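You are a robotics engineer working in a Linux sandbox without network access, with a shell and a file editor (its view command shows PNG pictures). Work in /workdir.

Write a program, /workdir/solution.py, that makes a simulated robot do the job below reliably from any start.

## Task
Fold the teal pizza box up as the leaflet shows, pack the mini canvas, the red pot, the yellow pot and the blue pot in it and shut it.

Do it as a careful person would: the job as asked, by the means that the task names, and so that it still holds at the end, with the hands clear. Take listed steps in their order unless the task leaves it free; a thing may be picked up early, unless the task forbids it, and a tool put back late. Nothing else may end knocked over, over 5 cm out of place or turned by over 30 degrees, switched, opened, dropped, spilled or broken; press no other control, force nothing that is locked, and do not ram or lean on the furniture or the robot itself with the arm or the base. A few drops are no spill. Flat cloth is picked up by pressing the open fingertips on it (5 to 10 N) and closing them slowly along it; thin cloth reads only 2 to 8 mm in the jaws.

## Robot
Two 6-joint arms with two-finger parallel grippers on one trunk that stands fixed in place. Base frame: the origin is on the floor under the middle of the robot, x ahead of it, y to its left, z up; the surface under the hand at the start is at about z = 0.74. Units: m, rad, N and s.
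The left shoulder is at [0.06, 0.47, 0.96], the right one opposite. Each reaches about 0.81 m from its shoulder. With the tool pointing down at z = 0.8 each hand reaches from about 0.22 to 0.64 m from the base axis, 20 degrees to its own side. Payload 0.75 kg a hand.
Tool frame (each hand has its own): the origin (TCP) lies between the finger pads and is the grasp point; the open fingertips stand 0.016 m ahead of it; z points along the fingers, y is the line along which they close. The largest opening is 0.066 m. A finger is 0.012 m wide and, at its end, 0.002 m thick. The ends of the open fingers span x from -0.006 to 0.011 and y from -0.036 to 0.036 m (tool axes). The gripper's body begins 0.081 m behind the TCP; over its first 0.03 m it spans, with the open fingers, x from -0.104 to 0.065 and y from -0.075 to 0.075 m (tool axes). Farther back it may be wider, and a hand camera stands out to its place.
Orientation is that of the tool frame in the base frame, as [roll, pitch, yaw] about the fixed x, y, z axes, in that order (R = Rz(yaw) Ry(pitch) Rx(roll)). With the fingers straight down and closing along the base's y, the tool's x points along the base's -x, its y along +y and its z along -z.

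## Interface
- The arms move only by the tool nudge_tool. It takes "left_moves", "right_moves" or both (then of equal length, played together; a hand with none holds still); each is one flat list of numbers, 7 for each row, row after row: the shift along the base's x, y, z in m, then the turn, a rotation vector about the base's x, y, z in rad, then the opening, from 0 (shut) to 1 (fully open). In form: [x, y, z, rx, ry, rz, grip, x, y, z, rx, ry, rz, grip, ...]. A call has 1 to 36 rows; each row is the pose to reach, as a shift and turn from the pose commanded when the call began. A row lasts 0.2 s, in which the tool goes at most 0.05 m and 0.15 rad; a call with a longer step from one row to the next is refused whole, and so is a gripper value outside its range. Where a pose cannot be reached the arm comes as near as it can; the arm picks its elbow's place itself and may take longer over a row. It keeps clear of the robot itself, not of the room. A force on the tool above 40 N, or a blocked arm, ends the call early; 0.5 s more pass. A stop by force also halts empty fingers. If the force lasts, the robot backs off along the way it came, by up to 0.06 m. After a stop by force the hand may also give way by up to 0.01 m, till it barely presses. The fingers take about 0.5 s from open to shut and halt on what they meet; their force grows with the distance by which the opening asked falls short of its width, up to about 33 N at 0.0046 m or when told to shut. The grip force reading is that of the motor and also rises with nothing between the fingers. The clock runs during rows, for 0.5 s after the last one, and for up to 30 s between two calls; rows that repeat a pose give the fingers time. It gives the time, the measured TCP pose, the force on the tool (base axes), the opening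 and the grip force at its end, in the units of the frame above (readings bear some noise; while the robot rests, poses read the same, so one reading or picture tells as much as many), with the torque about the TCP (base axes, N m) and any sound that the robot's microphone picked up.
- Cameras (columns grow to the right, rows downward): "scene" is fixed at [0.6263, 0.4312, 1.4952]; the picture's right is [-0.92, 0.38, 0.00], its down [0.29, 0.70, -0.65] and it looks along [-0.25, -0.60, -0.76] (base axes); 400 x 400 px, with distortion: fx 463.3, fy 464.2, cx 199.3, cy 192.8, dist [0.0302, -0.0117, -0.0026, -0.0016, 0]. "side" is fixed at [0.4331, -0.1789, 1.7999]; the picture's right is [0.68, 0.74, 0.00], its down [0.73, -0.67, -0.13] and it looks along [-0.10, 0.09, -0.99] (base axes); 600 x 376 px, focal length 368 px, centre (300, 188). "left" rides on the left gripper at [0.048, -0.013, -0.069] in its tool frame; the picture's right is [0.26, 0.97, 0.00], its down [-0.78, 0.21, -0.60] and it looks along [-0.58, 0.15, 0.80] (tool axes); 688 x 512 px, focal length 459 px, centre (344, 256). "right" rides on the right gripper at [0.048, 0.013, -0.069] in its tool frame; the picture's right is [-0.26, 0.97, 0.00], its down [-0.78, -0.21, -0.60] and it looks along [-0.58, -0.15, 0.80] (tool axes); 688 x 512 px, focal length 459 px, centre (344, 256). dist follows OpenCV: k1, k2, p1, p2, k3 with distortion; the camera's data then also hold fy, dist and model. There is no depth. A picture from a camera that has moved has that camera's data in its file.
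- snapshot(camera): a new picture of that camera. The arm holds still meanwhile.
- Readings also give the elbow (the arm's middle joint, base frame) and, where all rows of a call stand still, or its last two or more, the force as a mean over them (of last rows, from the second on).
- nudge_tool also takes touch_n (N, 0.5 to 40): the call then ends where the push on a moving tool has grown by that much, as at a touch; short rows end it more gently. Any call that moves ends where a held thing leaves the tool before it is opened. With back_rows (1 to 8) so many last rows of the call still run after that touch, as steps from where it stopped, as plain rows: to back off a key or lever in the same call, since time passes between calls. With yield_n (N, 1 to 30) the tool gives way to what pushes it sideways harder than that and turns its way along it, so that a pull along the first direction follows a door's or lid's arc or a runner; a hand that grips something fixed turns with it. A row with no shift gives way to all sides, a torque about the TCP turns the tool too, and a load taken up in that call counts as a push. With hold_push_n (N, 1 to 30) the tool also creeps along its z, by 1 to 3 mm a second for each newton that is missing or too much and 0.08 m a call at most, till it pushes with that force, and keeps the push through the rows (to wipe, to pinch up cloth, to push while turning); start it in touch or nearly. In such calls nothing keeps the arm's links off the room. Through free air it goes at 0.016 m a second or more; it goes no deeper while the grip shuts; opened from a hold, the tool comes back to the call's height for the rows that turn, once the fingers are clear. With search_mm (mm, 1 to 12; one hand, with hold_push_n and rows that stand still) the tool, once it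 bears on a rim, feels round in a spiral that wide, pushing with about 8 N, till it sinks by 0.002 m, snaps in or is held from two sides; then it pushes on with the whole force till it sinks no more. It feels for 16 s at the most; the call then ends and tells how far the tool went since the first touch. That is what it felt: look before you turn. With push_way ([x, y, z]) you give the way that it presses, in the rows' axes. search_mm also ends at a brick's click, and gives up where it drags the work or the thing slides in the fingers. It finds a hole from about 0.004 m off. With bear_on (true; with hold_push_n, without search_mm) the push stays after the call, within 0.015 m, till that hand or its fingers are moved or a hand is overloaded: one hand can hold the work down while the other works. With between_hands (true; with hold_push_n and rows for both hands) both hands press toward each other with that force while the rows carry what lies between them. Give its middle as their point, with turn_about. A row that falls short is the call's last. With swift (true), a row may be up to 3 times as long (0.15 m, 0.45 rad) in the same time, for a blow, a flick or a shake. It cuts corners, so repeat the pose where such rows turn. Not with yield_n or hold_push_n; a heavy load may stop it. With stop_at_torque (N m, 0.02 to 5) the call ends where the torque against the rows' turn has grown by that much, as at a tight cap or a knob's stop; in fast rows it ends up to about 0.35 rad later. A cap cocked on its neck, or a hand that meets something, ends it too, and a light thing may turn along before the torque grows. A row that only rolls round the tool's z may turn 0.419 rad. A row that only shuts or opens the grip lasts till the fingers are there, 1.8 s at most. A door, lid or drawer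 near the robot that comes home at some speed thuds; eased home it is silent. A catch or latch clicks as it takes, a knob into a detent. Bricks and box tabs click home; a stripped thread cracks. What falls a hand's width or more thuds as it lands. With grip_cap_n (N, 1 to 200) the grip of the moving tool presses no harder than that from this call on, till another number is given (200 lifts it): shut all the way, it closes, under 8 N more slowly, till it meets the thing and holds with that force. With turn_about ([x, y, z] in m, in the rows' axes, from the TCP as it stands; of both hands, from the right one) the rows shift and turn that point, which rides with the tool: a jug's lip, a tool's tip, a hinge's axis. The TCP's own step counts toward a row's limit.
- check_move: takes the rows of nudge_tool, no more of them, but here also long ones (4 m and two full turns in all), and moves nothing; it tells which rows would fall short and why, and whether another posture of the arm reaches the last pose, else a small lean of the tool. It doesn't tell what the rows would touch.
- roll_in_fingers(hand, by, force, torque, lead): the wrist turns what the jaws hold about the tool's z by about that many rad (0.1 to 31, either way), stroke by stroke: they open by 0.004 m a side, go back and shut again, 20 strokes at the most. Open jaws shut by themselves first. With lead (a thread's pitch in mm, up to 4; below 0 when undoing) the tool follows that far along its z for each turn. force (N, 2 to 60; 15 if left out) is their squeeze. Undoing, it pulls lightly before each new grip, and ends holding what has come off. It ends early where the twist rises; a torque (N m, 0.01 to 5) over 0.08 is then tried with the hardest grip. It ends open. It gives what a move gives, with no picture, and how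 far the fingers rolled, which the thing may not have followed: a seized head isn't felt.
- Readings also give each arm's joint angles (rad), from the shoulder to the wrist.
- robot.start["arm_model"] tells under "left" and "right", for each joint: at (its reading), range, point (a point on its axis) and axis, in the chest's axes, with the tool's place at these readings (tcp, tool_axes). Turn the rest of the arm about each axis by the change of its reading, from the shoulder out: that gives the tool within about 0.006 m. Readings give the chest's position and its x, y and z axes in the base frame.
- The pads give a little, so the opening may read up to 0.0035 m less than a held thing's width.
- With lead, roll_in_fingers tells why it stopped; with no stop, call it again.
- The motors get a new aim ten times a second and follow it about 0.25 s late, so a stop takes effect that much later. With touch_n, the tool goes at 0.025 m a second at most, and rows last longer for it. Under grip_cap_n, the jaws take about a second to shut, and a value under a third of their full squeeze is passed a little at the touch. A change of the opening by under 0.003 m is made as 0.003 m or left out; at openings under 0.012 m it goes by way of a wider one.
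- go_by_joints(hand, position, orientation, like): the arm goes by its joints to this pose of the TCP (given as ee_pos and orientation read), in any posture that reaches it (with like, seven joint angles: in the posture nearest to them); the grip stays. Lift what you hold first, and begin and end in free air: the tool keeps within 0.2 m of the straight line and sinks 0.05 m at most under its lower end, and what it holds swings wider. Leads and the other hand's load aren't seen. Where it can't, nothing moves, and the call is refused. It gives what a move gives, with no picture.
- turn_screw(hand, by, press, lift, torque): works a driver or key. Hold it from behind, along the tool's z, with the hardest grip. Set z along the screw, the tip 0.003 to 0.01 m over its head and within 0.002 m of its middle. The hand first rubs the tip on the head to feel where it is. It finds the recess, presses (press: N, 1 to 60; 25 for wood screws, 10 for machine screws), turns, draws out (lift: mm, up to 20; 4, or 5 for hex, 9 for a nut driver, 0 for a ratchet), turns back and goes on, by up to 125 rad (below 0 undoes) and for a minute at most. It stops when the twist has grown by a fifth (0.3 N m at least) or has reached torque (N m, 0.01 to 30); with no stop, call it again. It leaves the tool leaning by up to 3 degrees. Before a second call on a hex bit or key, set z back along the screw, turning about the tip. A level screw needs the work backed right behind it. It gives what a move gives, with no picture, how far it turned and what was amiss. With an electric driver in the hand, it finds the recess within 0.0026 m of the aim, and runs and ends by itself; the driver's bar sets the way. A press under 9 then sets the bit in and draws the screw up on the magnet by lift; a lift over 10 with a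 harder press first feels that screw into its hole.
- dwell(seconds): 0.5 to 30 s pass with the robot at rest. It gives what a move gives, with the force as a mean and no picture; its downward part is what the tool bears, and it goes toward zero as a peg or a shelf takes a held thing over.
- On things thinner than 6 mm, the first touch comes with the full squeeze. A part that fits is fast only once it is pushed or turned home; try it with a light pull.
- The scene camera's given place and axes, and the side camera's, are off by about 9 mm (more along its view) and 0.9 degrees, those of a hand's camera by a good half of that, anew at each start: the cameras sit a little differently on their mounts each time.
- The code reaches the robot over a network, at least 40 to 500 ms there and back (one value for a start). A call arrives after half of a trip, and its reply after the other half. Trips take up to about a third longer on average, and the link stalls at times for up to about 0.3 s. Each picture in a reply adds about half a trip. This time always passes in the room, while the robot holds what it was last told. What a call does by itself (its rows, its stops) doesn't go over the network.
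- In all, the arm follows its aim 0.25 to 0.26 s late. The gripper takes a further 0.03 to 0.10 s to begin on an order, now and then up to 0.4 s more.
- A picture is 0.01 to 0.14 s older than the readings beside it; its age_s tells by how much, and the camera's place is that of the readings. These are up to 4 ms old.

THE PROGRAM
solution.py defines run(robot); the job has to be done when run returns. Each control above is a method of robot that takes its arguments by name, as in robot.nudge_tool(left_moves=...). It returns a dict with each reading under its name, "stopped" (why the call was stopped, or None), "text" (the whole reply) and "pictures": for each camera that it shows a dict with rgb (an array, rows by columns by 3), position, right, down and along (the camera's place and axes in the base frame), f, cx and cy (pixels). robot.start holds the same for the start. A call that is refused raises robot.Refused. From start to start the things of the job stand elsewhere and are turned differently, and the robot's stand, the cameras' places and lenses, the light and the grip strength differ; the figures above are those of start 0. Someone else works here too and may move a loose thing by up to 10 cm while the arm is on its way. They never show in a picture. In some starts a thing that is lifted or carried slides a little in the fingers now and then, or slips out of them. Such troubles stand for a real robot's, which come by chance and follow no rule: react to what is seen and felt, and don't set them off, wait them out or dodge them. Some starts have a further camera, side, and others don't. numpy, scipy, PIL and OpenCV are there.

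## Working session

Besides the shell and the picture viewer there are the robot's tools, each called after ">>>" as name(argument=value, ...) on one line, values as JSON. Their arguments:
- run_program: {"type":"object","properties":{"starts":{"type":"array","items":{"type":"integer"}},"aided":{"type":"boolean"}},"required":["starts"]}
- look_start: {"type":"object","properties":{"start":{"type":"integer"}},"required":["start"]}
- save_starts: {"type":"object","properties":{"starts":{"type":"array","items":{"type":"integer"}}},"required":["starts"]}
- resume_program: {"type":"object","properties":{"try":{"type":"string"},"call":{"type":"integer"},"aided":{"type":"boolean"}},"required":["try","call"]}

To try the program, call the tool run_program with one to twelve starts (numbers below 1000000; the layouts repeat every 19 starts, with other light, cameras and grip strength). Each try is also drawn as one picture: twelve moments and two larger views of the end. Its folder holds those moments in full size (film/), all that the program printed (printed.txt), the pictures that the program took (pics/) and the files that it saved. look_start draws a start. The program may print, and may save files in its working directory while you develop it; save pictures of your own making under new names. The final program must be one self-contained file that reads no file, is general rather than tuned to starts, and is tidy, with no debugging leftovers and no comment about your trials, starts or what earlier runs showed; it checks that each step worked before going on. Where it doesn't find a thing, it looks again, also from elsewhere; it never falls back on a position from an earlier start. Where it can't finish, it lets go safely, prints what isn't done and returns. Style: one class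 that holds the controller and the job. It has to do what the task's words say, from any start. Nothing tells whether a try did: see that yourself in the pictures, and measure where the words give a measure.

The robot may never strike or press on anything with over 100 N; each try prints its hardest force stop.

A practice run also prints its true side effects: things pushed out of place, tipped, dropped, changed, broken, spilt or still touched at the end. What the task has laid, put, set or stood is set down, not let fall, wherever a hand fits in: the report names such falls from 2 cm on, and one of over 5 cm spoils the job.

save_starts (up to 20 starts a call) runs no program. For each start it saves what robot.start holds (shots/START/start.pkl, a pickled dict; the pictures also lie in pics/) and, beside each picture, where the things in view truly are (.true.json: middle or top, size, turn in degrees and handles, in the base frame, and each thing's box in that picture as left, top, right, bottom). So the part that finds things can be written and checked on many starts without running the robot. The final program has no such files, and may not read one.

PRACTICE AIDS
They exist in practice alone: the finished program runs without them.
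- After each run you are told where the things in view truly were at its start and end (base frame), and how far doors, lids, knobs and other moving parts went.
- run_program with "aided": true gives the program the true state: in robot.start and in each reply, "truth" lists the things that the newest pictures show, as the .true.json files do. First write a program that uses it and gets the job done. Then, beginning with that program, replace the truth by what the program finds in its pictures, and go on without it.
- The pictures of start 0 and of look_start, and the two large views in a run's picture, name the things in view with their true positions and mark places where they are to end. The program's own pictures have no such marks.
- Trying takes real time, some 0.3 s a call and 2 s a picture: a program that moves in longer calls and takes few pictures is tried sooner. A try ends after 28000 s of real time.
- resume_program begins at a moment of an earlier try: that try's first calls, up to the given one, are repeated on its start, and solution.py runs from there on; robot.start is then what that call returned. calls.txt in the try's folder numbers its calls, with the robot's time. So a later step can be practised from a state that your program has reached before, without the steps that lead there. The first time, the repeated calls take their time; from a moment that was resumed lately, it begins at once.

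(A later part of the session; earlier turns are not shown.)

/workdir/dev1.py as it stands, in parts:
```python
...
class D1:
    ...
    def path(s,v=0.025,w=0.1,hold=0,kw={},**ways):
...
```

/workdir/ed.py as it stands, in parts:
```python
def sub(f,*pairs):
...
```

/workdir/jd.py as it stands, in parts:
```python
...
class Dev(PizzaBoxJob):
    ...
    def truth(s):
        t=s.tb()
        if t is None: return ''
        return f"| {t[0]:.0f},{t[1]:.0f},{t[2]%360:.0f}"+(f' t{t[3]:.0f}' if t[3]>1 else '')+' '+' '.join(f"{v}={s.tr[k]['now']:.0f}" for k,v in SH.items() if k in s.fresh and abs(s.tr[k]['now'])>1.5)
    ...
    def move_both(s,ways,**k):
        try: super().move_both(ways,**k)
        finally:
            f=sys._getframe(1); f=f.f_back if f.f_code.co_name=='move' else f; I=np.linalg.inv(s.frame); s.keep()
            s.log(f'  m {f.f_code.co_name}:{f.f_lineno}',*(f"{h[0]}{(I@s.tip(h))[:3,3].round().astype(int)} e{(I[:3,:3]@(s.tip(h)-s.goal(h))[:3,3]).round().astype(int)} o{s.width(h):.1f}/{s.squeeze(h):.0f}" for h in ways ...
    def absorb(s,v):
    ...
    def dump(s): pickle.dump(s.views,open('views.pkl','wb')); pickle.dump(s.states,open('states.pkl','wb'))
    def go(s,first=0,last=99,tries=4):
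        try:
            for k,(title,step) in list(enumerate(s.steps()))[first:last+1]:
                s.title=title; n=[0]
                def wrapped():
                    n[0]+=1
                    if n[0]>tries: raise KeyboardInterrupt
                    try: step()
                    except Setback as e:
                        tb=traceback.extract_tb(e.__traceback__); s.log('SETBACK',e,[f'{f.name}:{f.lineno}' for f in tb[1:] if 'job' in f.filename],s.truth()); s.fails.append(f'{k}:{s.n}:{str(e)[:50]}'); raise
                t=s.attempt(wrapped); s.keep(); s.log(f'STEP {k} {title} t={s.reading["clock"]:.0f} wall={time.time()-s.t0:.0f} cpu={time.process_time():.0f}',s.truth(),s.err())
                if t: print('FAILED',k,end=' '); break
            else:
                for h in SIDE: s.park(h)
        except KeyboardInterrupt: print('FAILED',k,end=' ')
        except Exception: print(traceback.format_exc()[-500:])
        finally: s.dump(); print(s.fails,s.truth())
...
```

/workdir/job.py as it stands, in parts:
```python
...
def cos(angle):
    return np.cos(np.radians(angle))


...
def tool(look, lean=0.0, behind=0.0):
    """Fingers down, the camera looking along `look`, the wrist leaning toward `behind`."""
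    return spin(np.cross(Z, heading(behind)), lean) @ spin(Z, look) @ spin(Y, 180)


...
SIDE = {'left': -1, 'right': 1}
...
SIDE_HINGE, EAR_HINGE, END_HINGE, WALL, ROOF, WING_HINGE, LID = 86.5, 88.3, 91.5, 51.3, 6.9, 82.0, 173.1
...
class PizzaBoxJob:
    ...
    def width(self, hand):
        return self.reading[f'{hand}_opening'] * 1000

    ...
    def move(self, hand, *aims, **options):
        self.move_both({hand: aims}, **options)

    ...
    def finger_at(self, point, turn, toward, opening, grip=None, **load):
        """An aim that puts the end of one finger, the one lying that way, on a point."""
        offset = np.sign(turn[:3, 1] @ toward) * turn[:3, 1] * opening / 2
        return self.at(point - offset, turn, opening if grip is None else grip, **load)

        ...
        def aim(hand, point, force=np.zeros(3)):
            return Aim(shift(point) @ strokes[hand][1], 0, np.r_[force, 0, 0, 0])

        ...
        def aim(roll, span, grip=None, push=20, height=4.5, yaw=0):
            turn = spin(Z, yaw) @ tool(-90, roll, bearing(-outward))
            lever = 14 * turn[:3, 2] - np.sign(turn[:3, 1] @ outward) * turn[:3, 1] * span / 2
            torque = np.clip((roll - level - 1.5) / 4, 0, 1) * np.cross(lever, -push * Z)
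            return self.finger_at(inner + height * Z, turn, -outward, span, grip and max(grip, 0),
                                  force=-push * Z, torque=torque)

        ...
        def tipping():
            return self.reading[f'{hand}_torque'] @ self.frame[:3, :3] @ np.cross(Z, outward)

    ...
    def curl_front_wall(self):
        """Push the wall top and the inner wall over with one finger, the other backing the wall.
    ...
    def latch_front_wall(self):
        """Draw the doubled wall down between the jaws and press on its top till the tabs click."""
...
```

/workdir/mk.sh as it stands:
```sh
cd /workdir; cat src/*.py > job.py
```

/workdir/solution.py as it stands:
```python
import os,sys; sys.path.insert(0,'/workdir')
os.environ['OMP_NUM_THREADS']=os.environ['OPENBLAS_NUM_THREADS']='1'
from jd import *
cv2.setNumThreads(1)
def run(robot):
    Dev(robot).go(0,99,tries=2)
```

```bash
cd /workdir && sed -n '300,316p' runs/066_start93/calls.txt | cut -c1-220; ls -ld --time-style=full-iso runs/04[4-9]* runs/05[0-9]* runs/06[0-2]* | awk '{print $7,$9}' | cut -c1-8,19-; grep -h "D5(robot\|D6(robot" runs/0{46,47,48,49,50,51,52,53,54,55,56,57,58,59,60}_start17/solution.py | cut -c1-60; grep -c "held thing" runs/066*/log.txt; grep -A3 "held thing" runs/066_start76/log.txt | cut -c1-150 | head -40
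```

```text
300 555.1 s nudge_tool
301 556.8 s nudge_tool
302 557.8 s nudge_tool
303 559.0 s nudge_tool
304 560.6 s nudge_tool
305 561.4 s nudge_tool
306 562.7 s nudge_tool
307 564.1 s nudge_tool
308 565.5 s nudge_tool
309 566.9 s nudge_tool
310 568.1 s nudge_tool
311 569.1 s nudge_tool
312 569.9 s go_by_joints
313 572.3 s nudge_tool
314 574.7 s nudge_tool
315 575.9 s nudge_tool
316 577.1 s nudge_tool
15:46:26 runs/044_start17
15:55:33 runs/045_start17
16:03:45 runs/046_start17
16:10:59 runs/047_start17
16:13:07 runs/048_start17
16:16:12 runs/049_start17
16:19:54 runs/050_start17
16:22:53 runs/051_start17
16:25:16 runs/052_start17
16:26:52 runs/053_start17
16:35:34 runs/054_start17
16:39:51 runs/055_start17
16:43:06 runs/056_start17
16:47:14 runs/057_start17
16:52:15 runs/058_start17
16:55:58 runs/059_start17
16:58:16 runs/060_start17
17:09:12 runs/061_start17
17:11:59 runs/062_start17
    s=D5(robot,(42,101)); s.fix()
    s=D5(robot,(46,171)); s.fix()
    s=D5(robot,(46,176)); s.fix()
    s=D5(robot,(46,171)); s.fix()
    s=D5(robot,(46,176)); s.fix()
    s=D5(robot,(46,176)); s.fix()
    s=D5(robot,(51,188)); s.fix()
    s=D5(robot,(51,188)); s.fix()
    s=D6(robot,(53,198)); s.fix()
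    s=D6(robot,(54,232)); s.fix()
    s=D6(robot,(54,232)); s.fix()
    s=D6(robot,(54,232)); s.fix()
    s=D6(robot,(57,265)); s.c=np.array([.38,-.018,.74]); s.B
    s=D6(robot,(58,282)); s.fix()
    s=D6(robot,(58,282)); s.fix()
runs/066_start76/log.txt:4
runs/066_start80/log.txt:2
runs/066_start86/log.txt:0
runs/066_start89/log.txt:6
runs/066_start90/log.txt:1
runs/066_start93/log.txt:5
178 !! stopped in row 4 (right hand): the held thing left the tool; the commanded pose is now the measured one []
179 !! stopped in row 1 (right hand): the held thing left the tool; the commanded pose is now the measured one []
180   m lift_side:1401 r[-81  69   3] e[ 4 -1 -1] o2.3/25 | 401,-80,165 Ls=87
181   m lift_side:1425 r[-79  69   4] e[ 7 -1 -1] o2.9/13 | 401,-80,165 Ls=127
182   m lift_side:1426 r[-85  67   5] e[ 2 -3  1] o2.3/13 | 402,-81,167 Ls=90
--
222 !! stopped in row 4 (right hand): the held thing left the tool; the commanded pose is now the measured one []
223   m lift_side:1401 r[88 43  4] e[-3  3 -1] o23.9/3 | 410,-85,167 Rs=57 Ls=64
224   m lift_side:1401 r[83 42  3] e[-3  2 -1] o13.0/3 | 409,-84,167 Rs=71 Ls=64
225   m lift_side:1401 r[78 42  4] e[-2  2  0] o2.7/15 | 408,-83,168 Rs=84 Ls=64
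--
363 !! stopped in row 1 (left hand): the held thing left the tool; the commanded pose is now the measured one []
364   m curl_front_wall:1590 l[ -1 -81  30] e[-1  3  4] o20.3/3 | 377,-38,178 Rs=90 Ls=90 Rfe=91 Lfe=91 Lbe=-9 fw=90 top=97 iw=56
365   m latch_front_wall:1600 l[ -1 -83  30] e[-1  5  6] o17.6/12 | 377,-38,178 Rs=90 Ls=90 Rfe=90 Lfe=90 Lbe=-9 fw=90 top=97 iw=61
366   m latch_front_wall:1600 l[ -1 -83  30] e[-1  4  6] o17.1/20 | 377,-38,178 Rs=90 Ls=90 Rfe=90 Lfe=90 Lbe=-9 fw=89 top=97 iw=62
```

```bash
cd /workdir && awk '/^[0-9]+ STEP 4/{f=1} f' runs/066_start86/log.txt | grep -v " v \| s \|peer\|rise" | cut -c1-130 | head -64
```

```text
102 STEP 4 making room t=189 wall=305 cpu=16 | 311,-148,113  e(1,1,1.0,t-0) 
107   m drag:1267 l[448 -37 745] e[-5 -2  2] o0.0/21 r[ 301 -278  743] e[-2 -4 -1] o0.0/21 | 311,-148,113 
108   m drag:1269 l[435  71 747] e[ 7 10  4] o0.0/21 r[ 416 -222  743] e[ 2 -1 -1] o0.0/21 | 363,-101,137 
109   m drag:1272 l[432  64 813] e[3 2 0] o0.0/21 r[ 414 -222  812] e[ 1 -1 -1] o0.0/21 | 362,-102,137 
119   m drag:1267 l[511   0 748] e[-2  0  4] o0.0/21 r[ 366 -267  743] e[-2 -4 -1] o0.8/0 | 363,-102,137 
120   m drag:1269 l[481 106 748] e[5 9 4] o0.0/21 r[ 496 -203  743] e[ 2  0 -1] o0.6/0 | 404,-63,163 
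121   m drag:1272 l[480 101 812] e[ 3  3 -1] o0.0/21 r[ 495 -203  813] e[1 0 1] o0.8/0 | 403,-64,163 
134   m lift_side:1376 r[-114   71   11] e[-2  1  0] o66.0/0 | 403,-64,163 
136   m lift_side:1378 r[-111   72    2] e[ 1  2 -1] o66.0/0 | 403,-64,163 
137   m lift_side:1384 r[-110   71    2] e[ 2  1 -1] o66.0/0 | 403,-64,163 
138   m lift_side:1384 r[-111   71    2] e[ 1  1 -1] o66.0/0 | 403,-64,163 
139   m lift_side:1388 r[-109   72    3] e[ 1  2 -1] o59.4/8 | 405,-65,163 
140   m lift_side:1409 r[-108   71    7] e[ 1  1 -1] o59.0/8 | 405,-65,163 Ls=11
141   m lift_side:1413 r[-111   71    3] e[ 1  1 -1] o66.0/0 | 404,-64,163 
142   m lift_side:1388 r[-108   72    3] e[1 2 0] o59.2/8 | 404,-65,163 
143   m lift_side:1409 r[-107   72    8] e[ 1  2 -1] o58.6/8 | 404,-65,163 Ls=14
144   m lift_side:1413 r[-110   71    3] e[ 2  1 -1] o63.6/1 | 404,-64,163 
145   m lift_side:1388 r[-108   71    3] e[1 1 0] o59.2/7 | 404,-64,163 
146   m lift_side:1409 r[-105   71    8] e[ 4  1 -2] o52.8/0 | 404,-65,163 
147   m lift_side:1418 r[-110   71    2] e[ 2  1 -1] o65.8/1 | 402,-64,163 
148   m lift_side:1388 r[-106   71    2] e[ 3  1 -1] o59.0/8 | 402,-64,163 
149   m lift_side:1409 r[-103   71    8] e[ 5  1 -1] o53.8/0 | 403,-64,163 
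150   m lift_side:1418 r[-108   71    2] e[ 4  1 -1] o65.4/2 | 402,-64,163 
151   m lift_side:1388 r[-107   71    2] e[ 3  1 -1] o58.8/8 | 403,-64,163 
152   m lift_side:1409 r[-106   71    7] e[ 3  1 -1] o58.4/8 | 403,-64,163 Ls=11
153   m lift_side:1413 r[-110   72    2] e[ 2  2 -1] o66.0/0 | 402,-64,163 
154   m lift_side:1388 r[-107   71    2] e[ 3  1 -1] o58.8/7 | 403,-64,163 
155   m lift_side:1409 r[-106   71    9] e[ 2  1 -1] o58.2/8 | 403,-64,163 Ls=14
156   m lift_side:1413 r[-110   71    2] e[ 2  1 -1] o66.0/0 | 402,-64,163 
157   m lift_side:1388 r[-106   70    3] e[ 3  0 -1] o58.8/8 | 403,-64,163 
158   m lift_side:1409 r[-101   72    8] e[ 7  2 -3] o49.4/0 | 403,-64,163 
159   m lift_side:1418 r[-109   71    2] e[ 3  1 -1] o66.0/2 | 401,-63,163 
160   m lift_side:1388 r[-106   70    3] e[ 4  0 -1] o58.6/8 | 402,-63,163 
161   m lift_side:1409 r[-102   71    8] e[ 6  1 -1] o50.2/0 | 403,-63,163 
162   m lift_side:1418 r[-108   71    3] e[ 4  1 -1] o66.0/2 | 400,-64,163 
163   m lift_side:1388 r[-106   71    3] e[4 1 0] o58.6/8 | 402,-64,163 
164   m lift_side:1409 r[-105   71    7] e[ 3  1 -1] o58.0/8 | 402,-64,163 Ls=11
165   m lift_side:1413 r[-109   71    3] e[ 3  1 -1] o66.0/0 | 402,-64,163 
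166   m lift_side:1388 r[-106   71    2] e[ 3  1 -1] o58.2/8 | 402,-64,163 
167   m lift_side:1409 r[-105   71    9] e[ 3  1 -1] o57.6/8 | 402,-64,163 Ls=14
168   m lift_side:1413 r[-110   71    3] e[ 2  1 -1] o66.0/0 | 402,-63,163 
169   m lift_side:1388 r[-106   70    3] e[3 0 0] o58.0/8 | 402,-64,163 
170   m lift_side:1409 r[-103   71    9] e[ 5  1 -1] o51.2/0 | 403,-64,163 
171   m lift_side:1418 r[-109   71    2] e[ 3  1 -1] o65.6/1 | 401,-63,163 
172   m lift_side:1388 r[-105   71    2] e[ 4  1 -1] o58.2/6 | 401,-63,163 
173   m lift_side:1409 r[-102   71    8] e[ 6  1 -2] o51.6/0 | 402,-63,163 
174   m lift_side:1418 r[-109   71    2] e[ 3  1 -1] o65.4/1 | 401,-63,163 
175   m lift_side:1388 r[-105   71    2] e[ 4  1 -1] o58.0/8 | 402,-63,163 
176   m lift_side:1409 r[-105   71    7] e[ 3  1 -1] o57.6/8 | 402,-63,163 Ls=10
177   m lift_side:1413 r[-109   71    3] e[ 3  1 -1] o66.0/0 | 401,-63,163 
178   m lift_side:1388 r[-105   70    3] e[4 0 0] o57.8/8 | 401,-63,163 
179   m lift_side:1409 r[-104   71    8] e[ 4  1 -1] o57.2/8 | 401,-63,163 Ls=14
180   m lift_side:1413 r[-109   71    2] e[ 3  1 -1] o66.0/0 | 401,-63,163 
181   m lift_side:1388 r[-105   71    2] e[ 4  1 -1] o57.6/8 | 401,-63,163 
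182   m lift_side:1409 r[-100   71    8] e[ 8  1 -2] o48.2/0 | 402,-63,163 
183   m lift_side:1418 r[-108   71    2] e[ 4  1 -2] o65.4/2 | 400,-62,163 
184   m lift_side:1388 r[-105   71    2] e[ 5  1 -2] o57.6/5 | 401,-63,163 
185   m lift_side:1391 r[-105   71    3] e[1 1 0] o57.4/8 | 401,-63,163 
186   m lift_side:1409 r[-102   70    7] e[ 6  0 -2] o50.8/0 | 402,-63,163 
187   m lift_side:1418 r[-107   70    2] e[ 5  0 -2] o65.2/1 | 400,-62,163 
187 SETBACK the left side does not come up ['fold_sides:1461', 'lift_side:1423'] | 400,-62,163 
188   m <lambda>:1843 l[ 184 -300  230] e[ 1 -1  0] o16.0/0 | 400,-62,163 
189   m <lambda>:1844 l[ 183 -300  276] e[ 0 -1  1] o16.0/0 | 400,-62,163 
192   m <lambda>:1843 r[-108   70    3] e[1 0 1] o64.8/0 | 400,-62,163 
```

```bash
cd /workdir && cat > ls.py <<'EOF'
import sys,re,glob
for f in sorted(glob.glob(sys.argv[1])):
    L=[l for l in open(f) if 'lift_side' in l]
    src=open(f.replace('log.txt','../../job.py')).read().split('\n')
    out=[];first=None
    for l in L:
        m=re.match(r'(\d+)\s+m lift_side:(\d+) r\[\s*(\S+)\s+(\S+)\s+(\S+)\] e\[\s*(\S+)\s+(\S+)\s+(\S+)\] o(\S+)/(\d+) \|(.*)',l)
        if not m: out.append('X'); continue
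        n,ln=int(m[1]),int(m[2]); first=first or ln; d=ln-first
        nm='Ls' if int(m[3])<0 else 'Rs'; a=re.search(nm+r'=(\S+)',m[11]); a=a[1] if a else '0'
        if d==0: out.append(f'\n   {nm} z{m[5]}')
        elif d==12: out.append(f'[{m[9]}/{m[10]}')
        elif d==33: out.append(f'{a}/{m[10]} e{m[6]}]')
        elif d in(37,42): out.append(a)
    print(f.split('/')[1],' '.join(out)[:1100])
EOF
python ls.py 'runs/06[56]*/log.txt' | cut -c1-260
```

```text
065_start55 
   Ls z14 [55.0/9 10/8 e0] 0 [55.6/4 14/8 e1] 0 [55.2/4 16/9 e1] 2 [54.9/5 20/8 e2] 7 [54.1/9 32/7 e2] 10 [51.6/1 52/9 e2] 19 [45.7/11 66/12 e3] 30 [42.4/8 
   Rs z12 [57.8/9 11/8 e1] 0 [57.8/9 14/9 e0] 0 [56.9/9 16/9 e0] 3 [55.9/8 22/8 e1] 7 [54.4/8 32/8 e2] 12 [51.4/5 54/9 e3] 23 [45.6/0 70/13 e0] 33 [41.4/5
065_start57 
   Ls z12 [57.0/9 10/8 e0] 0 [57.0/10 14/10 e0] 0 [57.0/8 16/8 e0] 2 [56.7/10 21/9 e1] 7 [56.4/9 31/8 e2] 9 [51.2/1 51/8 e1] 15 [47.1/10 60/14 e3] 24 [43.1/12 95/0 e9] 52 [42.5/1 
   Rs z13 [58.6/9 11/8 e2] 0 [58.6/10 14/10 e2] 0 [58.6/9 16/8 e1] 3 [58.3/9 22/8 e1] 7 [57.0/10 34/8 e1] 13 [53.6/10 58/8 e1] 27 [45.9/0
065_start61 
   Ls z10 [59.1/10 10/9 e0] 0 [59.1/9 14/10 e-1] 0 [59.1/9 16/9 e-2] 3 [58.7/10 22/9 e0] 8 [57.3/9 33/7 e-1] 11 [50.6/0 53/8 e-1] 21 [46.7/1 66/12 e1] 30 [41.6/7 
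   Rs z13 [56.4/10 10/10 e3] 0 [55.2/10 14/9 e3] 0 [54.3/6 16/9 e3] 2 [54.5/8 20/8 e3] 6 [52.4/3 [58.0/11 35/9 e2] 14 [52.2/2 51/10 e3] 22 [59.8/14 62/14 e9] 30 [56.1/14 88/0 e7] 52 [58.0/14 98/0 e4] 55 [57.7/14
065_start67 
   Ls z12 [59.4/9 10/8 e2] 0 [59.2/8 15/8 e2] 2 [59.0/10 17/9 e3] 4 [58.8/9 22/8 e3] 8 [58.2/9 31/6 e3] 10 [50.0/1 52/8 e0] 17 [46.8/8 62/15 e1] 29 [42.2/10 
   Rs z11 [54.6/3 10/9 e4] 0 [54.2/9 [57.5/6 14/8 e6] 0 [56.7/8 15/9 e6] 2 [56.1/8 20/9 e5] 6 [54.6/7 30/8 e4] 12 [52.3/8 53/8 e4] 21 [46.0/0
065_start70 
   Ls z11 [58.7/9 11/8 e-1] 0 [58.6/9 15/9 e1] 2 [58.6/9 17/9 e2] 4 [58.2/8 23/10 e1] 8 [57.6/9 33/6 e2] 14 [50.9/0 57/8 e1] 22 [46.7/1 70/15 e3] 32 [41.9/10 
   Rs z12 [54.1/7 10/9 e4] 0 [53.9/5 [57.6/4 14/8 e4] 0 [55.2/10 15/8 e5] 0 [55.2/9 0/0 e1] 0 [55.2/9 14/8 e4] 2 [53.8/9 [56.3/8 19/9 e4] 6 [54.6/10 30/9 e5] 12 [50.7/2 52/8 e7] 21 [45.8/1
065_start71 
066_start76 
   Ls z12 [59.4/9 11/10 e1] 0 [59.2/9 15/8 e2] 2 [59.2/9 18/9 e2] 4 [58.9/10 24/9 e2] 8 [58.1/9 32/5 e2] 11 [50.4/1 53/10 e1] 17 [47.0/12 62/14 e2] 26 [43.0/12 73/14 e4] 35 [40.3/6 
   Rs z12 [54.4/10 10/9 e5] 0 [55.1/10 14/9 e2] 0 [54.9/7 15/8 e3] 0 [54.7/7 19/8 e2] 5 [53.3/6 [58.1/9 31/8 e-1] 12 [53.3/10 57/9 e2] 26 [45.7/0
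066_start80 
   Ls z10 [56.3/10 10/9 e-2] 0 [56.0/10 14/8 e-3] 0 [56.0/10 15/9 e-4] 2 [55.7/7 20/9 e-3] 6 [55.4/9 31/7 e-1] 12 [50.9/1 53/9 e-1] 19 [45.8/6 68/14 e0] 29 [41.9/8 
   Rs z12 [55.4/9 10/7 e3] 0 [55.7/9 14/8 e2] 0 [55.4/9 16/9 e1] 2 [55.4/8 20/8 e1] 6 [53.8/5 [56.6/10 35/10 e0] 14 [51.8/2 56/9 e4] 24 [52.5/12 62/13 e9] 30 [56.0/12 89/0 e6] 48 [57.0/13 98/0 e9] 54 [60.2/12 96/0 e10] 54 [36.8/3 X 
   Rs z11 [51.2/2 66/3 e-1] 54 [51.8/3 63/2 e-3] 54 [53.8/2 62/1 e-2] 54 [51.2/3 63/2 e-2] 54 [53.1/2 61/1 e-2] 54 [53.8/3 61/2 e-2] 54 [53.8/2 62/2 e-3] 54 [51.8/2 61/2 e-2] 54 [51.5/3 64/1 e-3] 54 [51.8/2 62/3 e-2] 54 [53.8/2 60/2 e-2] 54 [53.4/3 62/2 e-3] 5
066_start86 
   Ls z11 [59.4/8 11/8 e1] 0 [59.2/8 14/8 e1] 0 [59.2/7 0/0 e4] 0 [59.0/8 0/0 e5] 0 [58.8/8 11/8 e3] 0 [58.8/7 14/8 e2] 0 [58.8/8 0/0 e7] 0 [58.6/8 0/0 e6] 0 [58.6/8 11/8 e3] 0 [58.2/8 14/8 e3] 0 [58.0/8 0/0 e5] 0 [58.2/6 0/0 e6] 0 [58.0/8 10/8 e3] 0 [57.8/8 1
   Ls z12 [58.0/8 11/8 e0] 0 [57.6/8 13/8 e1] 0 [57.6/8 0/0 e4] 0 [57.6/8 0/0 e4] 0 [57.6/8 11/8 e3] 0 [57.2/8 13/8 e3] 0 [57.2/7 0/0 e6] 0 [57.2/8 0/0 e5] 0 [57.2/8 11/8 e3] 0 [56.8/6 13/8 e3] 0 [56.8/7 0/0 e6] 0 [56.8/8 0/0 e7] 0 [56.8/6 10/8 e5] 0 [56.4/8 1
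066_start89 
   Ls z12 [58.0/10 11/8 e-1] 0 [58.0/9 15/9 e1] 2 [58.0/8 17/8 e2] 4 [57.6/9 23/8 e2] 8 [57.2/9 34/7 e3] 14 [50.8/0 58/8 e2] 20 [46.2/1 66/13 e3] 31 [41.8/7 
   Rs z12 [56.4/7 10/8 e2] 0 [57.4/5 14/9 e4] 0 [56.8/10 16/9 e2] 2 [55.6/9 20/8 e4] 6 [54.8/9 32/9 e4] 12 [52.8/1 54/9 e4] 24 [46.2/1 64/13 e2] 31 [42.4/9
066_start90 
   Ls z12 [56.6/8 10/8 e-2] 0 [57.0/8 14/8 e0] 0 [56.6/7 16/8 e0] 2 [56.6/5 21/8 e0] 6 [56.2/7 33/8 e1] 13 [54.0/8 59/8 e2] 23 [45.9/1 70/14 e3] 30 [41.8/11 
   Rs z12 [57.7/8 11/8 e2] 0 [57.7/9 14/8 e0] 0 [57.7/8 16/8 e0] 3 [57.7/8 21/7 e-2] 6 [55.9/8 32/8 e0] 12 [53.3/10 55/9 e1] 25 [45.5/0
066_start93 
   Ls z11 [59.7/8 11/8 e2] 0 [59.7/8 15/8 e2] 2 [59.4/8 18/8 e2] 5 [59.1/8 25/8 e3] 8 [58.7/8 37/7 e3] 14 [54.5/8 60/8 e2] 24 [44.9/2 73/14 e3] 34 [41.9/5 
   Rs z12 [60.4/8 12/8 e-1] 0 [60.1/8 15/8 e0] 0 [60.1/8 17/8 e-1] 3 [58.4/8 23/8 e0] 7 [57.1/8 33/7 e2] 13 [54.1/8 57/8 e3] 26 [45.2/2
```

```bash
cd /workdir && grep -v " s \|peer\|rise" runs/066_start80/log.txt | awk '$1>=186 && $1<=240' | cut -c1-140; grep -n "def lift_side" job.py;  grep lift_side runs/066_start90/log.txt | tail -14 | cut -c1-120
```

```text
186   m lift_side:1388 r[103  46  -1] e[ 3  6 -3] o56.0/12 | 414,-78,172 Rs=30 Ls=66
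187   m lift_side:1401 r[107  46  -1] e[ 5  6 -2] o47.4/7 | 407,-75,173 Rs=26 Ls=66
188   m lift_side:1401 r[110  45   0] e[12  5 -2] o41.0/14 | 401,-74,173 Rs=27 Ls=66
189   m lift_side:1401 r[111  44   1] e[17  4 -1] o39.0/13 | 399,-73,173 Rs=30 Ls=66
190   m lift_side:1409 r[97 43 11] e[ 6  3 -5] o25.9/0 | 403,-74,173 Rs=89 Ls=66
191   m lift_side:1413 r[106  46  -2] e[-3  6 -2] o65.9/2 | 415,-80,172 Rs=48 Ls=66
192   m lift_side:1388 r[102  46  -1] e[ 3  6 -2] o57.0/13 | 414,-79,172 Rs=48 Ls=66
193   m lift_side:1401 r[107  45   0] e[ 5  5 -1] o46.7/5 | 404,-76,173 Rs=47 Ls=66
194   m lift_side:1401 r[111  46   0] e[14  6 -2] o38.7/10 | 396,-74,173 Rs=47 Ls=66
195   m lift_side:1401 r[115  44   0] e[21  4 -2] o32.6/15 | 391,-71,174 Rs=44 Ls=66
196   m lift_side:1401 r[116  43   1] e[26  3 -2] o30.4/13 | 389,-70,174 Rs=46 Ls=66
197 !! stopped in row 5 (right hand): the held thing left the tool; the commanded pose is now the measured one []
198   m lift_side:1409 r[96 40  9] e[ 9  0 -5] o18.2/0 | 399,-68,175 Rs=98 Ls=66
199   m lift_side:1413 r[103  43  -2] e[-6  3 -2] o65.6/2 | 416,-76,174 Rs=54 Ls=66
200   m lift_side:1388 r[102  43  -1] e[ 4  3 -3] o60.2/12 | 415,-76,174 Rs=53 Ls=66
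201   m lift_side:1401 r[106  43  -1] e[ 2  3 -2] o51.5/10 | 407,-73,174 Rs=53 Ls=66
202   m lift_side:1401 r[109  44  -1] e[ 9  4 -2] o45.1/11 | 401,-72,175 Rs=53 Ls=66
203   m lift_side:1401 r[112  43  -1] e[15  3 -2] o39.0/13 | 396,-70,175 Rs=51 Ls=66
204   m lift_side:1401 r[114  43   0] e[20  3 -2] o34.6/13 | 392,-69,175 Rs=47 Ls=66
205   m lift_side:1401 r[115  41   0] e[23  1 -2] o32.3/16 | 390,-68,175 Rs=46 Ls=66
206   m lift_side:1409 r[98 39  9] e[10 -1 -5] o19.8/0 | 398,-68,175 Rs=96 Ls=66
207   m lift_side:1413 r[97 44  4] e[-12   4   4] o64.0/0 | 418,-77,174 Rs=54 Ls=65
208   m lift_side:1388 r[109  43   2] e[12  3  0] o36.8/3 | 398,-72,175 Rs=49 Ls=65
209 !! stopped in row 2 (right hand): the force on the tool passed its limit at 40 N (the readings are from after the stop); the commanded p
209   m lift_side:1391 r[113  43   1] e[0 0 0] o29.8/0 | 390,-71,175 Rs=49 Ls=65
209 SETBACK stopped in row 2 (right hand): the force on the tool passed its limit at 40 N (the readings are from after the stop); the comman
210   m <lambda>:1843 l[ 153 -329  233] e[ 1 -1  0] o16.0/0 | 390,-71,175 Rs=49 Ls=65
211   m <lambda>:1844 l[ 152 -327  279] e[0 1 1] o16.0/0 | 390,-71,175 Rs=49 Ls=65
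214   m <lambda>:1843 r[112  42   1] e[-1 -1  0] o45.4/0 | 390,-71,175 Rs=49 Ls=65
215   m <lambda>:1844 r[118  43  43] e[ 0  1 -3] o45.4/0 | 390,-71,175 Rs=49 Ls=65
224   v 31 right 0 e(14,-7,-4.8,t0) Rs-49
224   v 31 right 44 e(-1,-3,-0.4,t0) Rs-49
226   m lift_side:1376 r[112  40  11] e[ 0  0 -1] o65.6/0 | 390,-71,175 Rs=49 Ls=65
227   m lift_side:1378 r[112  42   2] e[ 0  2 -2] o65.6/0 | 390,-71,175 Rs=49 Ls=65
228   m lift_side:1384 r[112  42   2] e[ 0  2 -2] o65.6/0 | 390,-71,175 Rs=49 Ls=65
229   m lift_side:1384 r[113  43   1] e[ 1  3 -2] o65.9/1 | 390,-71,175 Rs=49 Ls=65
230   m lift_side:1384 r[112  42   0] e[ 1  2 -2] o65.9/1 | 390,-71,175 Rs=49 Ls=65
231   m lift_side:1384 r[112  42   0] e[ 1  2 -2] o65.9/1 | 390,-71,175 Rs=49 Ls=65
232   m lift_side:1384 r[112  42   0] e[ 0  2 -2] o65.9/1 | 390,-71,175 Rs=49 Ls=65
233   m lift_side:1384 r[113  42   0] e[ 1  2 -2] o65.9/1 | 390,-71,175 Rs=49 Ls=65
234   m lift_side:1384 r[113  42  -1] e[ 1  2 -2] o65.9/2 | 390,-71,175 Rs=49 Ls=65
235   m lift_side:1384 r[113  42  -1] e[ 1  2 -2] o65.9/1 | 390,-71,175 Rs=49 Ls=65
236   m lift_side:1384 r[113  42  -2] e[ 1  2 -2] o65.9/2 | 390,-71,175 Rs=49 Ls=65
237   m lift_side:1384 r[113  42  -2] e[ 1  2 -1] o65.9/2 | 390,-71,175 Rs=49 Ls=65
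238   m lift_side:1384 r[113  42  -2] e[ 1  2 -2] o65.9/2 | 390,-71,175 Rs=49 Ls=65
239   m lift_side:1388 r[108  42  -1] e[-1  2 -1] o51.2/2 | 388,-71,175 Rs=49 Ls=65
240   m lift_side:1391 r[105  42  -1] e[ 1  2 -2] o43.8/2 | 387,-71,175 Rs=49 Ls=65
1350:    def lift_side(self, name):
215   m lift_side:1413 r[112  42   2] e[ 0  2 -1] o65.5/0 | 403,-74,166 Rs=12 Ls=66
216   m lift_side:1388 r[107  43   2] e[-2  3 -1] o53.3/10 | 403,-74,167 Rs=12 Ls=66
217   m lift_side:1409 r[99 42 20] e[ 1  2 -2] o50.0/9 | 403,-74,167 Rs=55 Ls=66
218   m lift_side:1413 r[113  42   2] e[ 1  2 -2] o64.8/0 | 407,-74,167 Rs=25 Ls=66
219   m lift_side:1388 r[105  41   3] e[-1  1 -1] o45.5/0 | 404,-73,167 Rs=25 Ls=66
220   m lift_side:1391 r[105  41   2] e[ 5  1 -2] o42.9/15 | 404,-73,167 Rs=26 Ls=66
221   m lift_side:1401 r[102  40   3] e[ 3  0 -1] o40.0/15 | 407,-77,165 Rs=31 Ls=66
222   m lift_side:1401 r[97 40  3] e[-1  0  0] o31.1/12 | 407,-76,166 Rs=46 Ls=66
223   m lift_side:1401 r[91 41  2] e[-2  1 -2] o19.6/4 | 405,-75,166 Rs=63 Ls=66
224   m lift_side:1401 r[87 42  3] e[-1  2 -2] o8.9/3 | 403,-73,168 Rs=77 Ls=66
225   m lift_side:1401 r[84 41  3] e[ 2  1 -1] o3.0/16 | 402,-73,168 Rs=85 Ls=66
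226   m lift_side:1425 r[82 42  4] e[-5  2 -2] o3.3/17 | 404,-73,168 Rs=125 Ls=66
227   m lift_side:1426 r[85 41  4] e[-2  1 -1] o2.2/13 | 402,-74,167 Rs=89 Ls=66
228   m lift_side:1427 r[107  40   8] e[ 0  0 -1] o45.1/0 | 404,-75,167 Rs=65 Ls=66
```

```bash
cd /workdir && grep -v " s \|peer\|rise" runs/066_start80/log.txt | awk '$1>=150 && $1<=186' | cut -c1-110; ls runs/066_start80/film | head -20; for s in 93 76 90 89 80 86; do grep -c "lift_side:138[14]" runs/066_start$s/log.txt; done
```

```text
150   m lift_side:1384 r[113  43   1] e[ 2  3 -1] o65.9/1 | 406,-77,170 Ls=66
151   m lift_side:1384 r[113  44   0] e[ 1  4 -2] o65.9/1 | 406,-77,170 Ls=66
152   m lift_side:1384 r[114  44  -1] e[ 2  4 -2] o65.9/1 | 406,-77,170 Ls=66
153   m lift_side:1384 r[114  43  -1] e[ 2  3 -2] o65.9/1 | 406,-77,170 Ls=66
154   m lift_side:1384 r[113  43  -1] e[ 1  3 -1] o65.9/1 | 406,-77,170 Ls=66
155   m lift_side:1384 r[114  44  -2] e[ 2  4 -2] o65.9/1 | 406,-77,170 Ls=66
156   m lift_side:1384 r[113  44  -2] e[ 1  4 -2] o65.9/1 | 406,-77,170 Ls=66
157   m lift_side:1384 r[114  43  -3] e[ 2  3 -2] o65.9/1 | 406,-77,170 Ls=66
158   m lift_side:1388 r[109  43  -1] e[ 0  3 -1] o55.4/9 | 404,-77,170 Ls=66
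159   m lift_side:1409 r[110  44   2] e[ 3  4 -2] o55.0/7 | 404,-77,170 Rs=10 Ls=66
160   m lift_side:1413 r[113  44  -2] e[ 1  4 -2] o65.9/1 | 406,-77,170 Ls=66
161   m lift_side:1388 r[109  44  -2] e[ 0  4 -2] o55.7/9 | 405,-77,170 Ls=66
162   m lift_side:1409 r[109  44   4] e[ 2  4 -2] o55.0/8 | 405,-77,170 Rs=14 Ls=66
163   m lift_side:1413 r[112  44  -2] e[ 0  4 -2] o65.0/2 | 407,-77,170 Ls=66
164   m lift_side:1388 r[109  44  -2] e[ 0  4 -2] o55.4/9 | 405,-77,171 Ls=66
165   m lift_side:1409 r[108  44   5] e[ 1  4 -2] o55.0/9 | 405,-77,171 Rs=16 Ls=66
166   m lift_side:1413 r[111  44  -2] e[-1  4 -2] o62.7/2 | 406,-77,170 Rs=2 Ls=66
167   m lift_side:1388 r[109  44  -2] e[ 0  4 -2] o55.4/8 | 405,-77,171 Rs=2 Ls=66
168   m lift_side:1409 r[108  44   7] e[ 1  4 -2] o54.7/8 | 405,-77,171 Rs=20 Ls=66
169   m lift_side:1413 r[113  44  -2] e[ 2  4 -2] o65.9/1 | 407,-77,170 Rs=6 Ls=66
170   m lift_side:1388 r[109  44  -1] e[ 0  4 -2] o53.8/5 | 406,-77,171 Rs=6 Ls=66
171   m lift_side:1391 r[108  45  -1] e[ 3  5 -2] o53.8/9 | 406,-77,171 Rs=6 Ls=66
172   m lift_side:1395 r[113  45   0] e[ 1  5 -4] o64.6/0 | 407,-78,171 Rs=6 Ls=66
173   m lift_side:1397 r[109  42  -3] e[ 1  2 -3] o65.0/1 | 407,-78,171 Rs=6 Ls=66
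174   m lift_side:1388 r[105  42  -1] e[-1  2 -2] o56.6/10 | 407,-78,171 Rs=7 Ls=66
175   m lift_side:1409 r[103  42  11] e[ 0  2 -2] o54.4/10 | 407,-78,171 Rs=35 Ls=66
176   m lift_side:1413 r[111  42  -2] e[ 3  2 -2] o65.6/0 | 409,-78,171 Rs=14 Ls=66
177   m lift_side:1388 r[106  42  -1] e[ 1  2 -1] o51.8/2 | 408,-78,171 Rs=14 Ls=66
178   m lift_side:1391 r[105  42  -1] e[ 5  2 -2] o51.2/8 | 407,-78,171 Rs=14 Ls=66
179   m lift_side:1409 r[99 42 17] e[ 4  2 -3] o47.7/9 | 408,-77,171 Rs=56 Ls=66
180   m lift_side:1413 r[109  46  -2] e[ 1  6 -2] o65.3/2 | 414,-79,171 Rs=24 Ls=66
181   m lift_side:1388 r[104  45  -1] e[ 2  5 -2] o52.5/12 | 413,-78,171 Rs=24 Ls=66
182   m lift_side:1401 r[108  46  -1] e[ 7  6 -2] o45.8/14 | 407,-77,171 Rs=19 Ls=66
183   m lift_side:1401 r[109  45   0] e[12  5 -1] o43.5/13 | 405,-76,171 Rs=20 Ls=66
184   m lift_side:1409 r[101  44  16] e[ 9  4 -2] o41.9/13 | 407,-75,172 Rs=62 Ls=66
185   m lift_side:1413 r[105  46  -1] e[-4  6 -1] o65.3/2 | 417,-79,172 Rs=30 Ls=66
186   m lift_side:1388 r[103  46  -1] e[ 3  6 -3] o56.0/12 | 414,-78,172 Rs=30 Ls=66
00_0s.png
01_25s.png
02_54s.png
03_90s.png
04_116s.png
05_146s.png
06_183s.png
07_235s.png
08_291s.png
09_403s.png
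10_499s.png
11_588s.png
3
4
5
5
26
4
```

View /workdir/runs/066_start80/film.png

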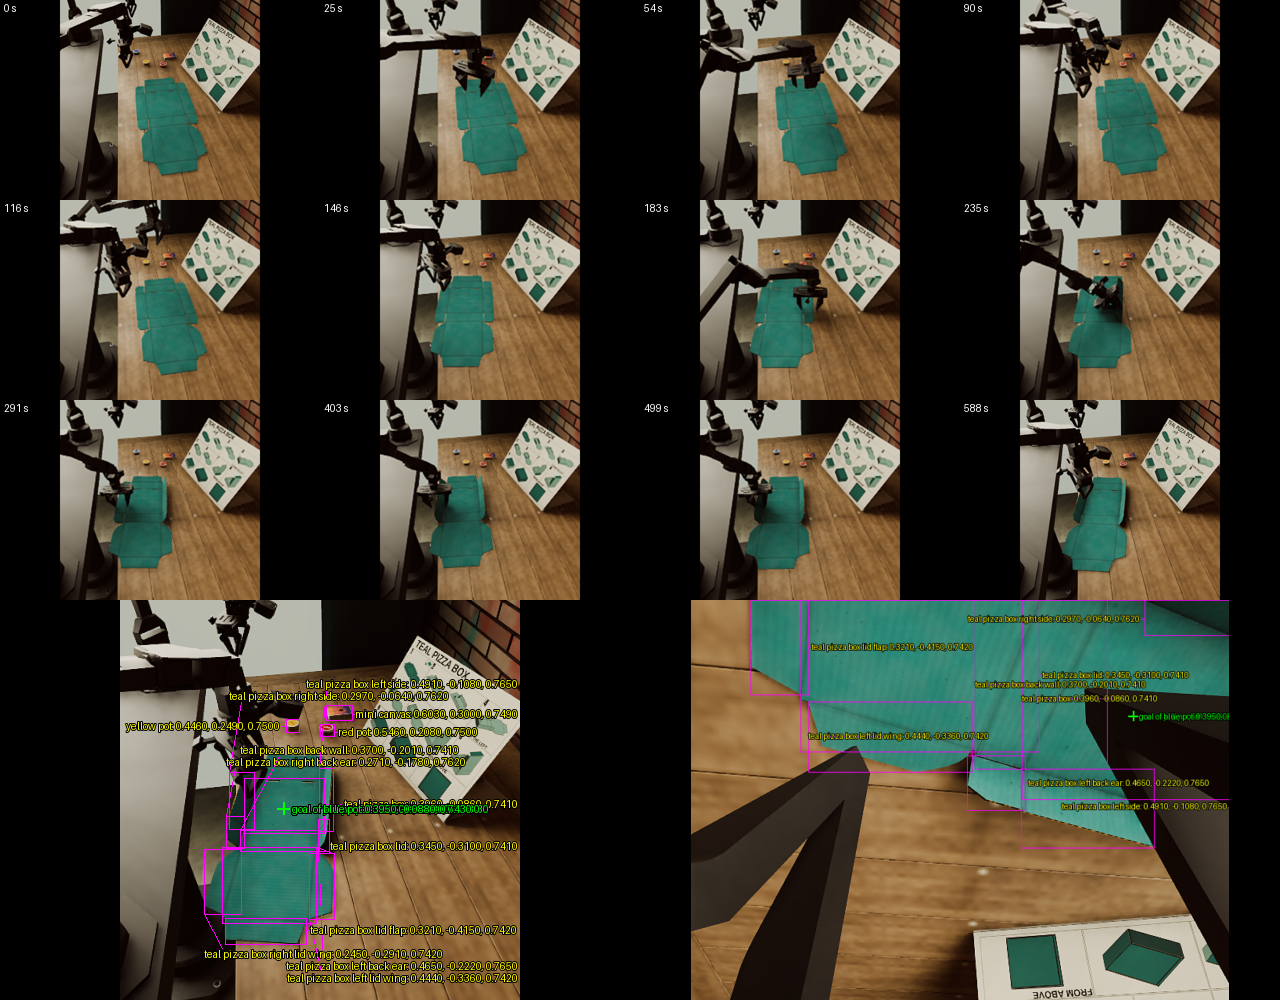

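```bash
cd /workdir && cat ed.py && python - <<'EOF'
from ed import sub
sub('f_fold',
("while tipping() > -0.15 and roll > -9:","while tipping() > -0.15 and roll > -4:"),
("roll, span = level + 1.2 * (risen > 3), 8.5 + WALL * cos(risen)","roll, span = max(level + 1.2, -2) if risen > 3 else level, 8.5 + WALL * cos(risen)"),
(("        for way in ((-150, 72, 50, 50)","    def latch_front_wall"),
"""        for way in ((-150, 72, 50, 50), (-110, 84, 52, 66, 1), (-72, 86, 48, 66, 2.5, 2), (-53, 78, 42, 54, 1.5, 3),
                    (-43, 60, 24, 54, 0.5, 4), (-47, 42, 10, 46, 0, 4), (-58, 26, 0, 36, 0, 3), (-68, 21, 0, 26, 0, 1),
                    (-75, 20, 0, 19)):
            self.move('left', aim(*way), step=12, grip_cap_n=200)

"""),
("""            for force in (14, 22, 200):
                self.move('left', aim(-87.5, 24, 0), wait=3, grip_cap_n=force)
                if self.width('left') < 12:
                    break
""","""            for force in (14, 18, 24, 200):
                self.move('left', rock(0), wait=3, grip_cap_n=force)
                if self.width('left') < 12:
                    break
                self.move('left', rock(14), wait=2, turn=4)
"""),
("""        self.sounds = ''
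        for _ in range(3):
""","""        def rock(lean):
            return self.finger_at((0, -93, 20), tool(180, lean, 270), -Y, self.width('left'), 0)

        self.sounds = ''
        for _ in range(3):
"""),
("self.move('left', aim(-87.5, 20, 0, 10), aim(-87.5, 14, 0, 18)","self.move('left', aim(-87.5, 18, 0, 10), aim(-87.5, 14, 0, 18)"))
EOF
python - <<'EOF'
s=open('/workdir/jd.py').read()
s=s.replace("for h in ways),s.truth())","for h in SIDE if h in ways or s.arms[h].busy),s.truth())")
s=s.replace("def go(s,first=0,last=99,tries=4):","def go(s,first=0,last=99,tries=4,pre=None):")
s=s.replace("try: step()","try: (pre if pre and k==first and n[0]==1 else step)()")
open('/workdir/jd.py','w').write(s)
EOF
sh mk.sh
cat > solution.py <<'EOF'
import os,sys; sys.path.insert(0,'/workdir')
os.environ['OMP_NUM_THREADS']=os.environ['OPENBLAS_NUM_THREADS']='1'
from jd import *
cv2.setNumThreads(1)
def run(robot):
    s=Dev(robot,(66,93,294))
    s.go(7,99,tries=1,pre=lambda:(s.curl_front_wall(),s.latch_front_wall()))
EOF
```

```text
def sub(f,*pairs):
    f='/workdir/src/'+f+'.py' if '.' not in f else f
    s=open(f).read()
    for a,b in pairs:
        if isinstance(a,tuple):
            i=s.index(a[0]); a=s[i:s.index(a[1],i) if a[1] else None]
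        assert s.count(a)==1,(f,a,s.count(a)); s=s.replace(a,b)
    open(f,'w').write(s)
```

>>> resume_program(try="066_start93", call=294, aided=true)

```text
start 93: the program ran to its end; ended at 1050 s after 267 calls; force stops 0; side effects: none; picture: runs/067_start93/film.png
truly, at the start (base frame, m): teal pizza box middle [0.408, -0.032, 0.741], turned 177.0 degrees; mini canvas middle [0.551, 0.341, 0.749], turned -136.0 degrees; teal pizza box inside top [0.408, -0.034, 0.743], turned 177.0 degrees; red pot middle [0.433, 0.311, 0.75], turned -96.0 degrees; yellow pot middle [0.379, 0.222, 0.75], turned -60.0 degrees; blue pot middle [0.285, 0.218, 0.75], turned -122.0 degrees; teal pizza box right side middle [0.296, -0.026, 0.741], turned to 0.0 degrees (shut 90.0, open 0.0); teal pizza box right front ear middle [0.303, 0.091, 0.741], turned to -0.0 degrees (shut 90.0, open 0.0); teal pizza box right back ear middle [0.289, -0.142, 0.741], turned to 0.0 degrees (shut 90.0, open 0.0); teal pizza box front wall middle [0.415, 0.085, 0.741], turned to -0.0 degrees (shut 90.0, open 0.0); teal pizza box back wall middle [0.401, -0.15, 0.741], turned to -0.0 degrees (shut 90.0, open 0.0); teal pizza box wall top middle [0.416, 0.113, 0.741], turned to -0.0 degrees (shut 90.0, open 0.0); teal pizza box inner wall middle [0.418, 0.142, 0.741], turned to 0.0 degrees (shut 90.0, open 0.0); teal pizza box left side middle [0.52, -0.039, 0.741], turned to 0.0 degrees (shut 90.0, open 0.0); teal pizza box right lid wing middle [0.292, -0.259, 0.741], turned to 0.0 degrees (shut 90.0, open 0.0); teal pizza box left front ear middle [0.527, 0.078, 0.741], turned to -0.0 degrees (shut 90.0, open 0.0)
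truly, at the end (base frame, m): teal pizza box middle [0.402, -0.005, 0.741], turned 167.0 degrees; mini canvas middle [0.364, -0.031, 0.752], turned 168.0 degrees; teal pizza box inside top [0.401, -0.007, 0.743], turned 167.0 degrees; red pot middle [0.426, -0.047, 0.753], turned -161.0 degrees; yellow pot middle [0.438, 0.025, 0.753], turned -125.0 degrees; blue pot middle [0.372, 0.045, 0.753], turned -177.0 degrees; teal pizza box right front ear middle [0.366, 0.094, 0.767], turned to 89.6 degrees (shut 90.0, open 0.0); teal pizza box wall top middle [0.422, 0.081, 0.793], turned to 89.6 degrees (shut 90.0, open 0.0); teal pizza box back wall middle [0.381, -0.095, 0.767], turned to 88.4 degrees (shut 90.0, open 0.0); teal pizza box right back ear middle [0.325, -0.078, 0.767], turned to 89.5 degrees (shut 90.0, open 0.0); teal pizza box left back ear middle [0.438, -0.104, 0.767], turned to 89.5 degrees (shut 90.0, open 0.0); teal pizza box front wall middle [0.422, 0.084, 0.767], turned to 89.4 degrees (shut 90.0, open 0.0); teal pizza box inner wall middle [0.421, 0.077, 0.767], turned to 89.6 degrees (shut 90.0, open 0.0); teal pizza box lid flap middle [0.42, 0.073, 0.765], turned to 86.1 degrees (shut 90.0, open 0.0); teal pizza box right side middle [0.317, 0.015, 0.767], turned to 89.6 degrees (shut 90.0, open 0.0); teal pizza box right lid wing middle [0.32, 0.01, 0.769], turned to 88.0 degrees (shut 90.0, open 0.0)
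truly, parts that move: teal pizza box right side turns from 90 (shut) to 0 (open) degrees: 0 at the start, 0 to 145.2 on the way, 89.6 at the end; teal pizza box right front ear turns from 90 (shut) to 0 (open) degrees: -0 at the start, -20.2 to 149.3 on the way, 89.6 at the end; teal pizza box right back ear turns from 90 (shut) to 0 (open) degrees: 0 at the start, -20.6 to 148.4 on the way, 89.5 at the end; teal pizza box front wall turns from 90 (shut) to 0 (open) degrees: -0 at the start, -0.1 to 90.8 on the way, 89.4 at the end; teal pizza box back wall turns from 90 (shut) to 0 (open) degrees: -0 at the start, -10.6 to 90.5 on the way, 88.4 at the end; teal pizza box wall top turns from 90 (shut) to 0 (open) degrees: -0 at the start, -0.4 to 97.8 on the way, 89.6 at the end; teal pizza box inner wall turns from 90 (shut) to 0 (open) degrees: 0 at the start, 0 to 108.6 on the way, 89.6 at the end; teal pizza box left side turns from 90 (shut) to 0 (open) degrees: 0 at the start, 0 to 146.2 on the way, 89.6 at the end
[] | 402,-5,167 Rs=90 Rfe=90 Rbe=90 Lbe=90 fw=89 top=90 iw=90 bw=88 Rw=88 flap=86
```

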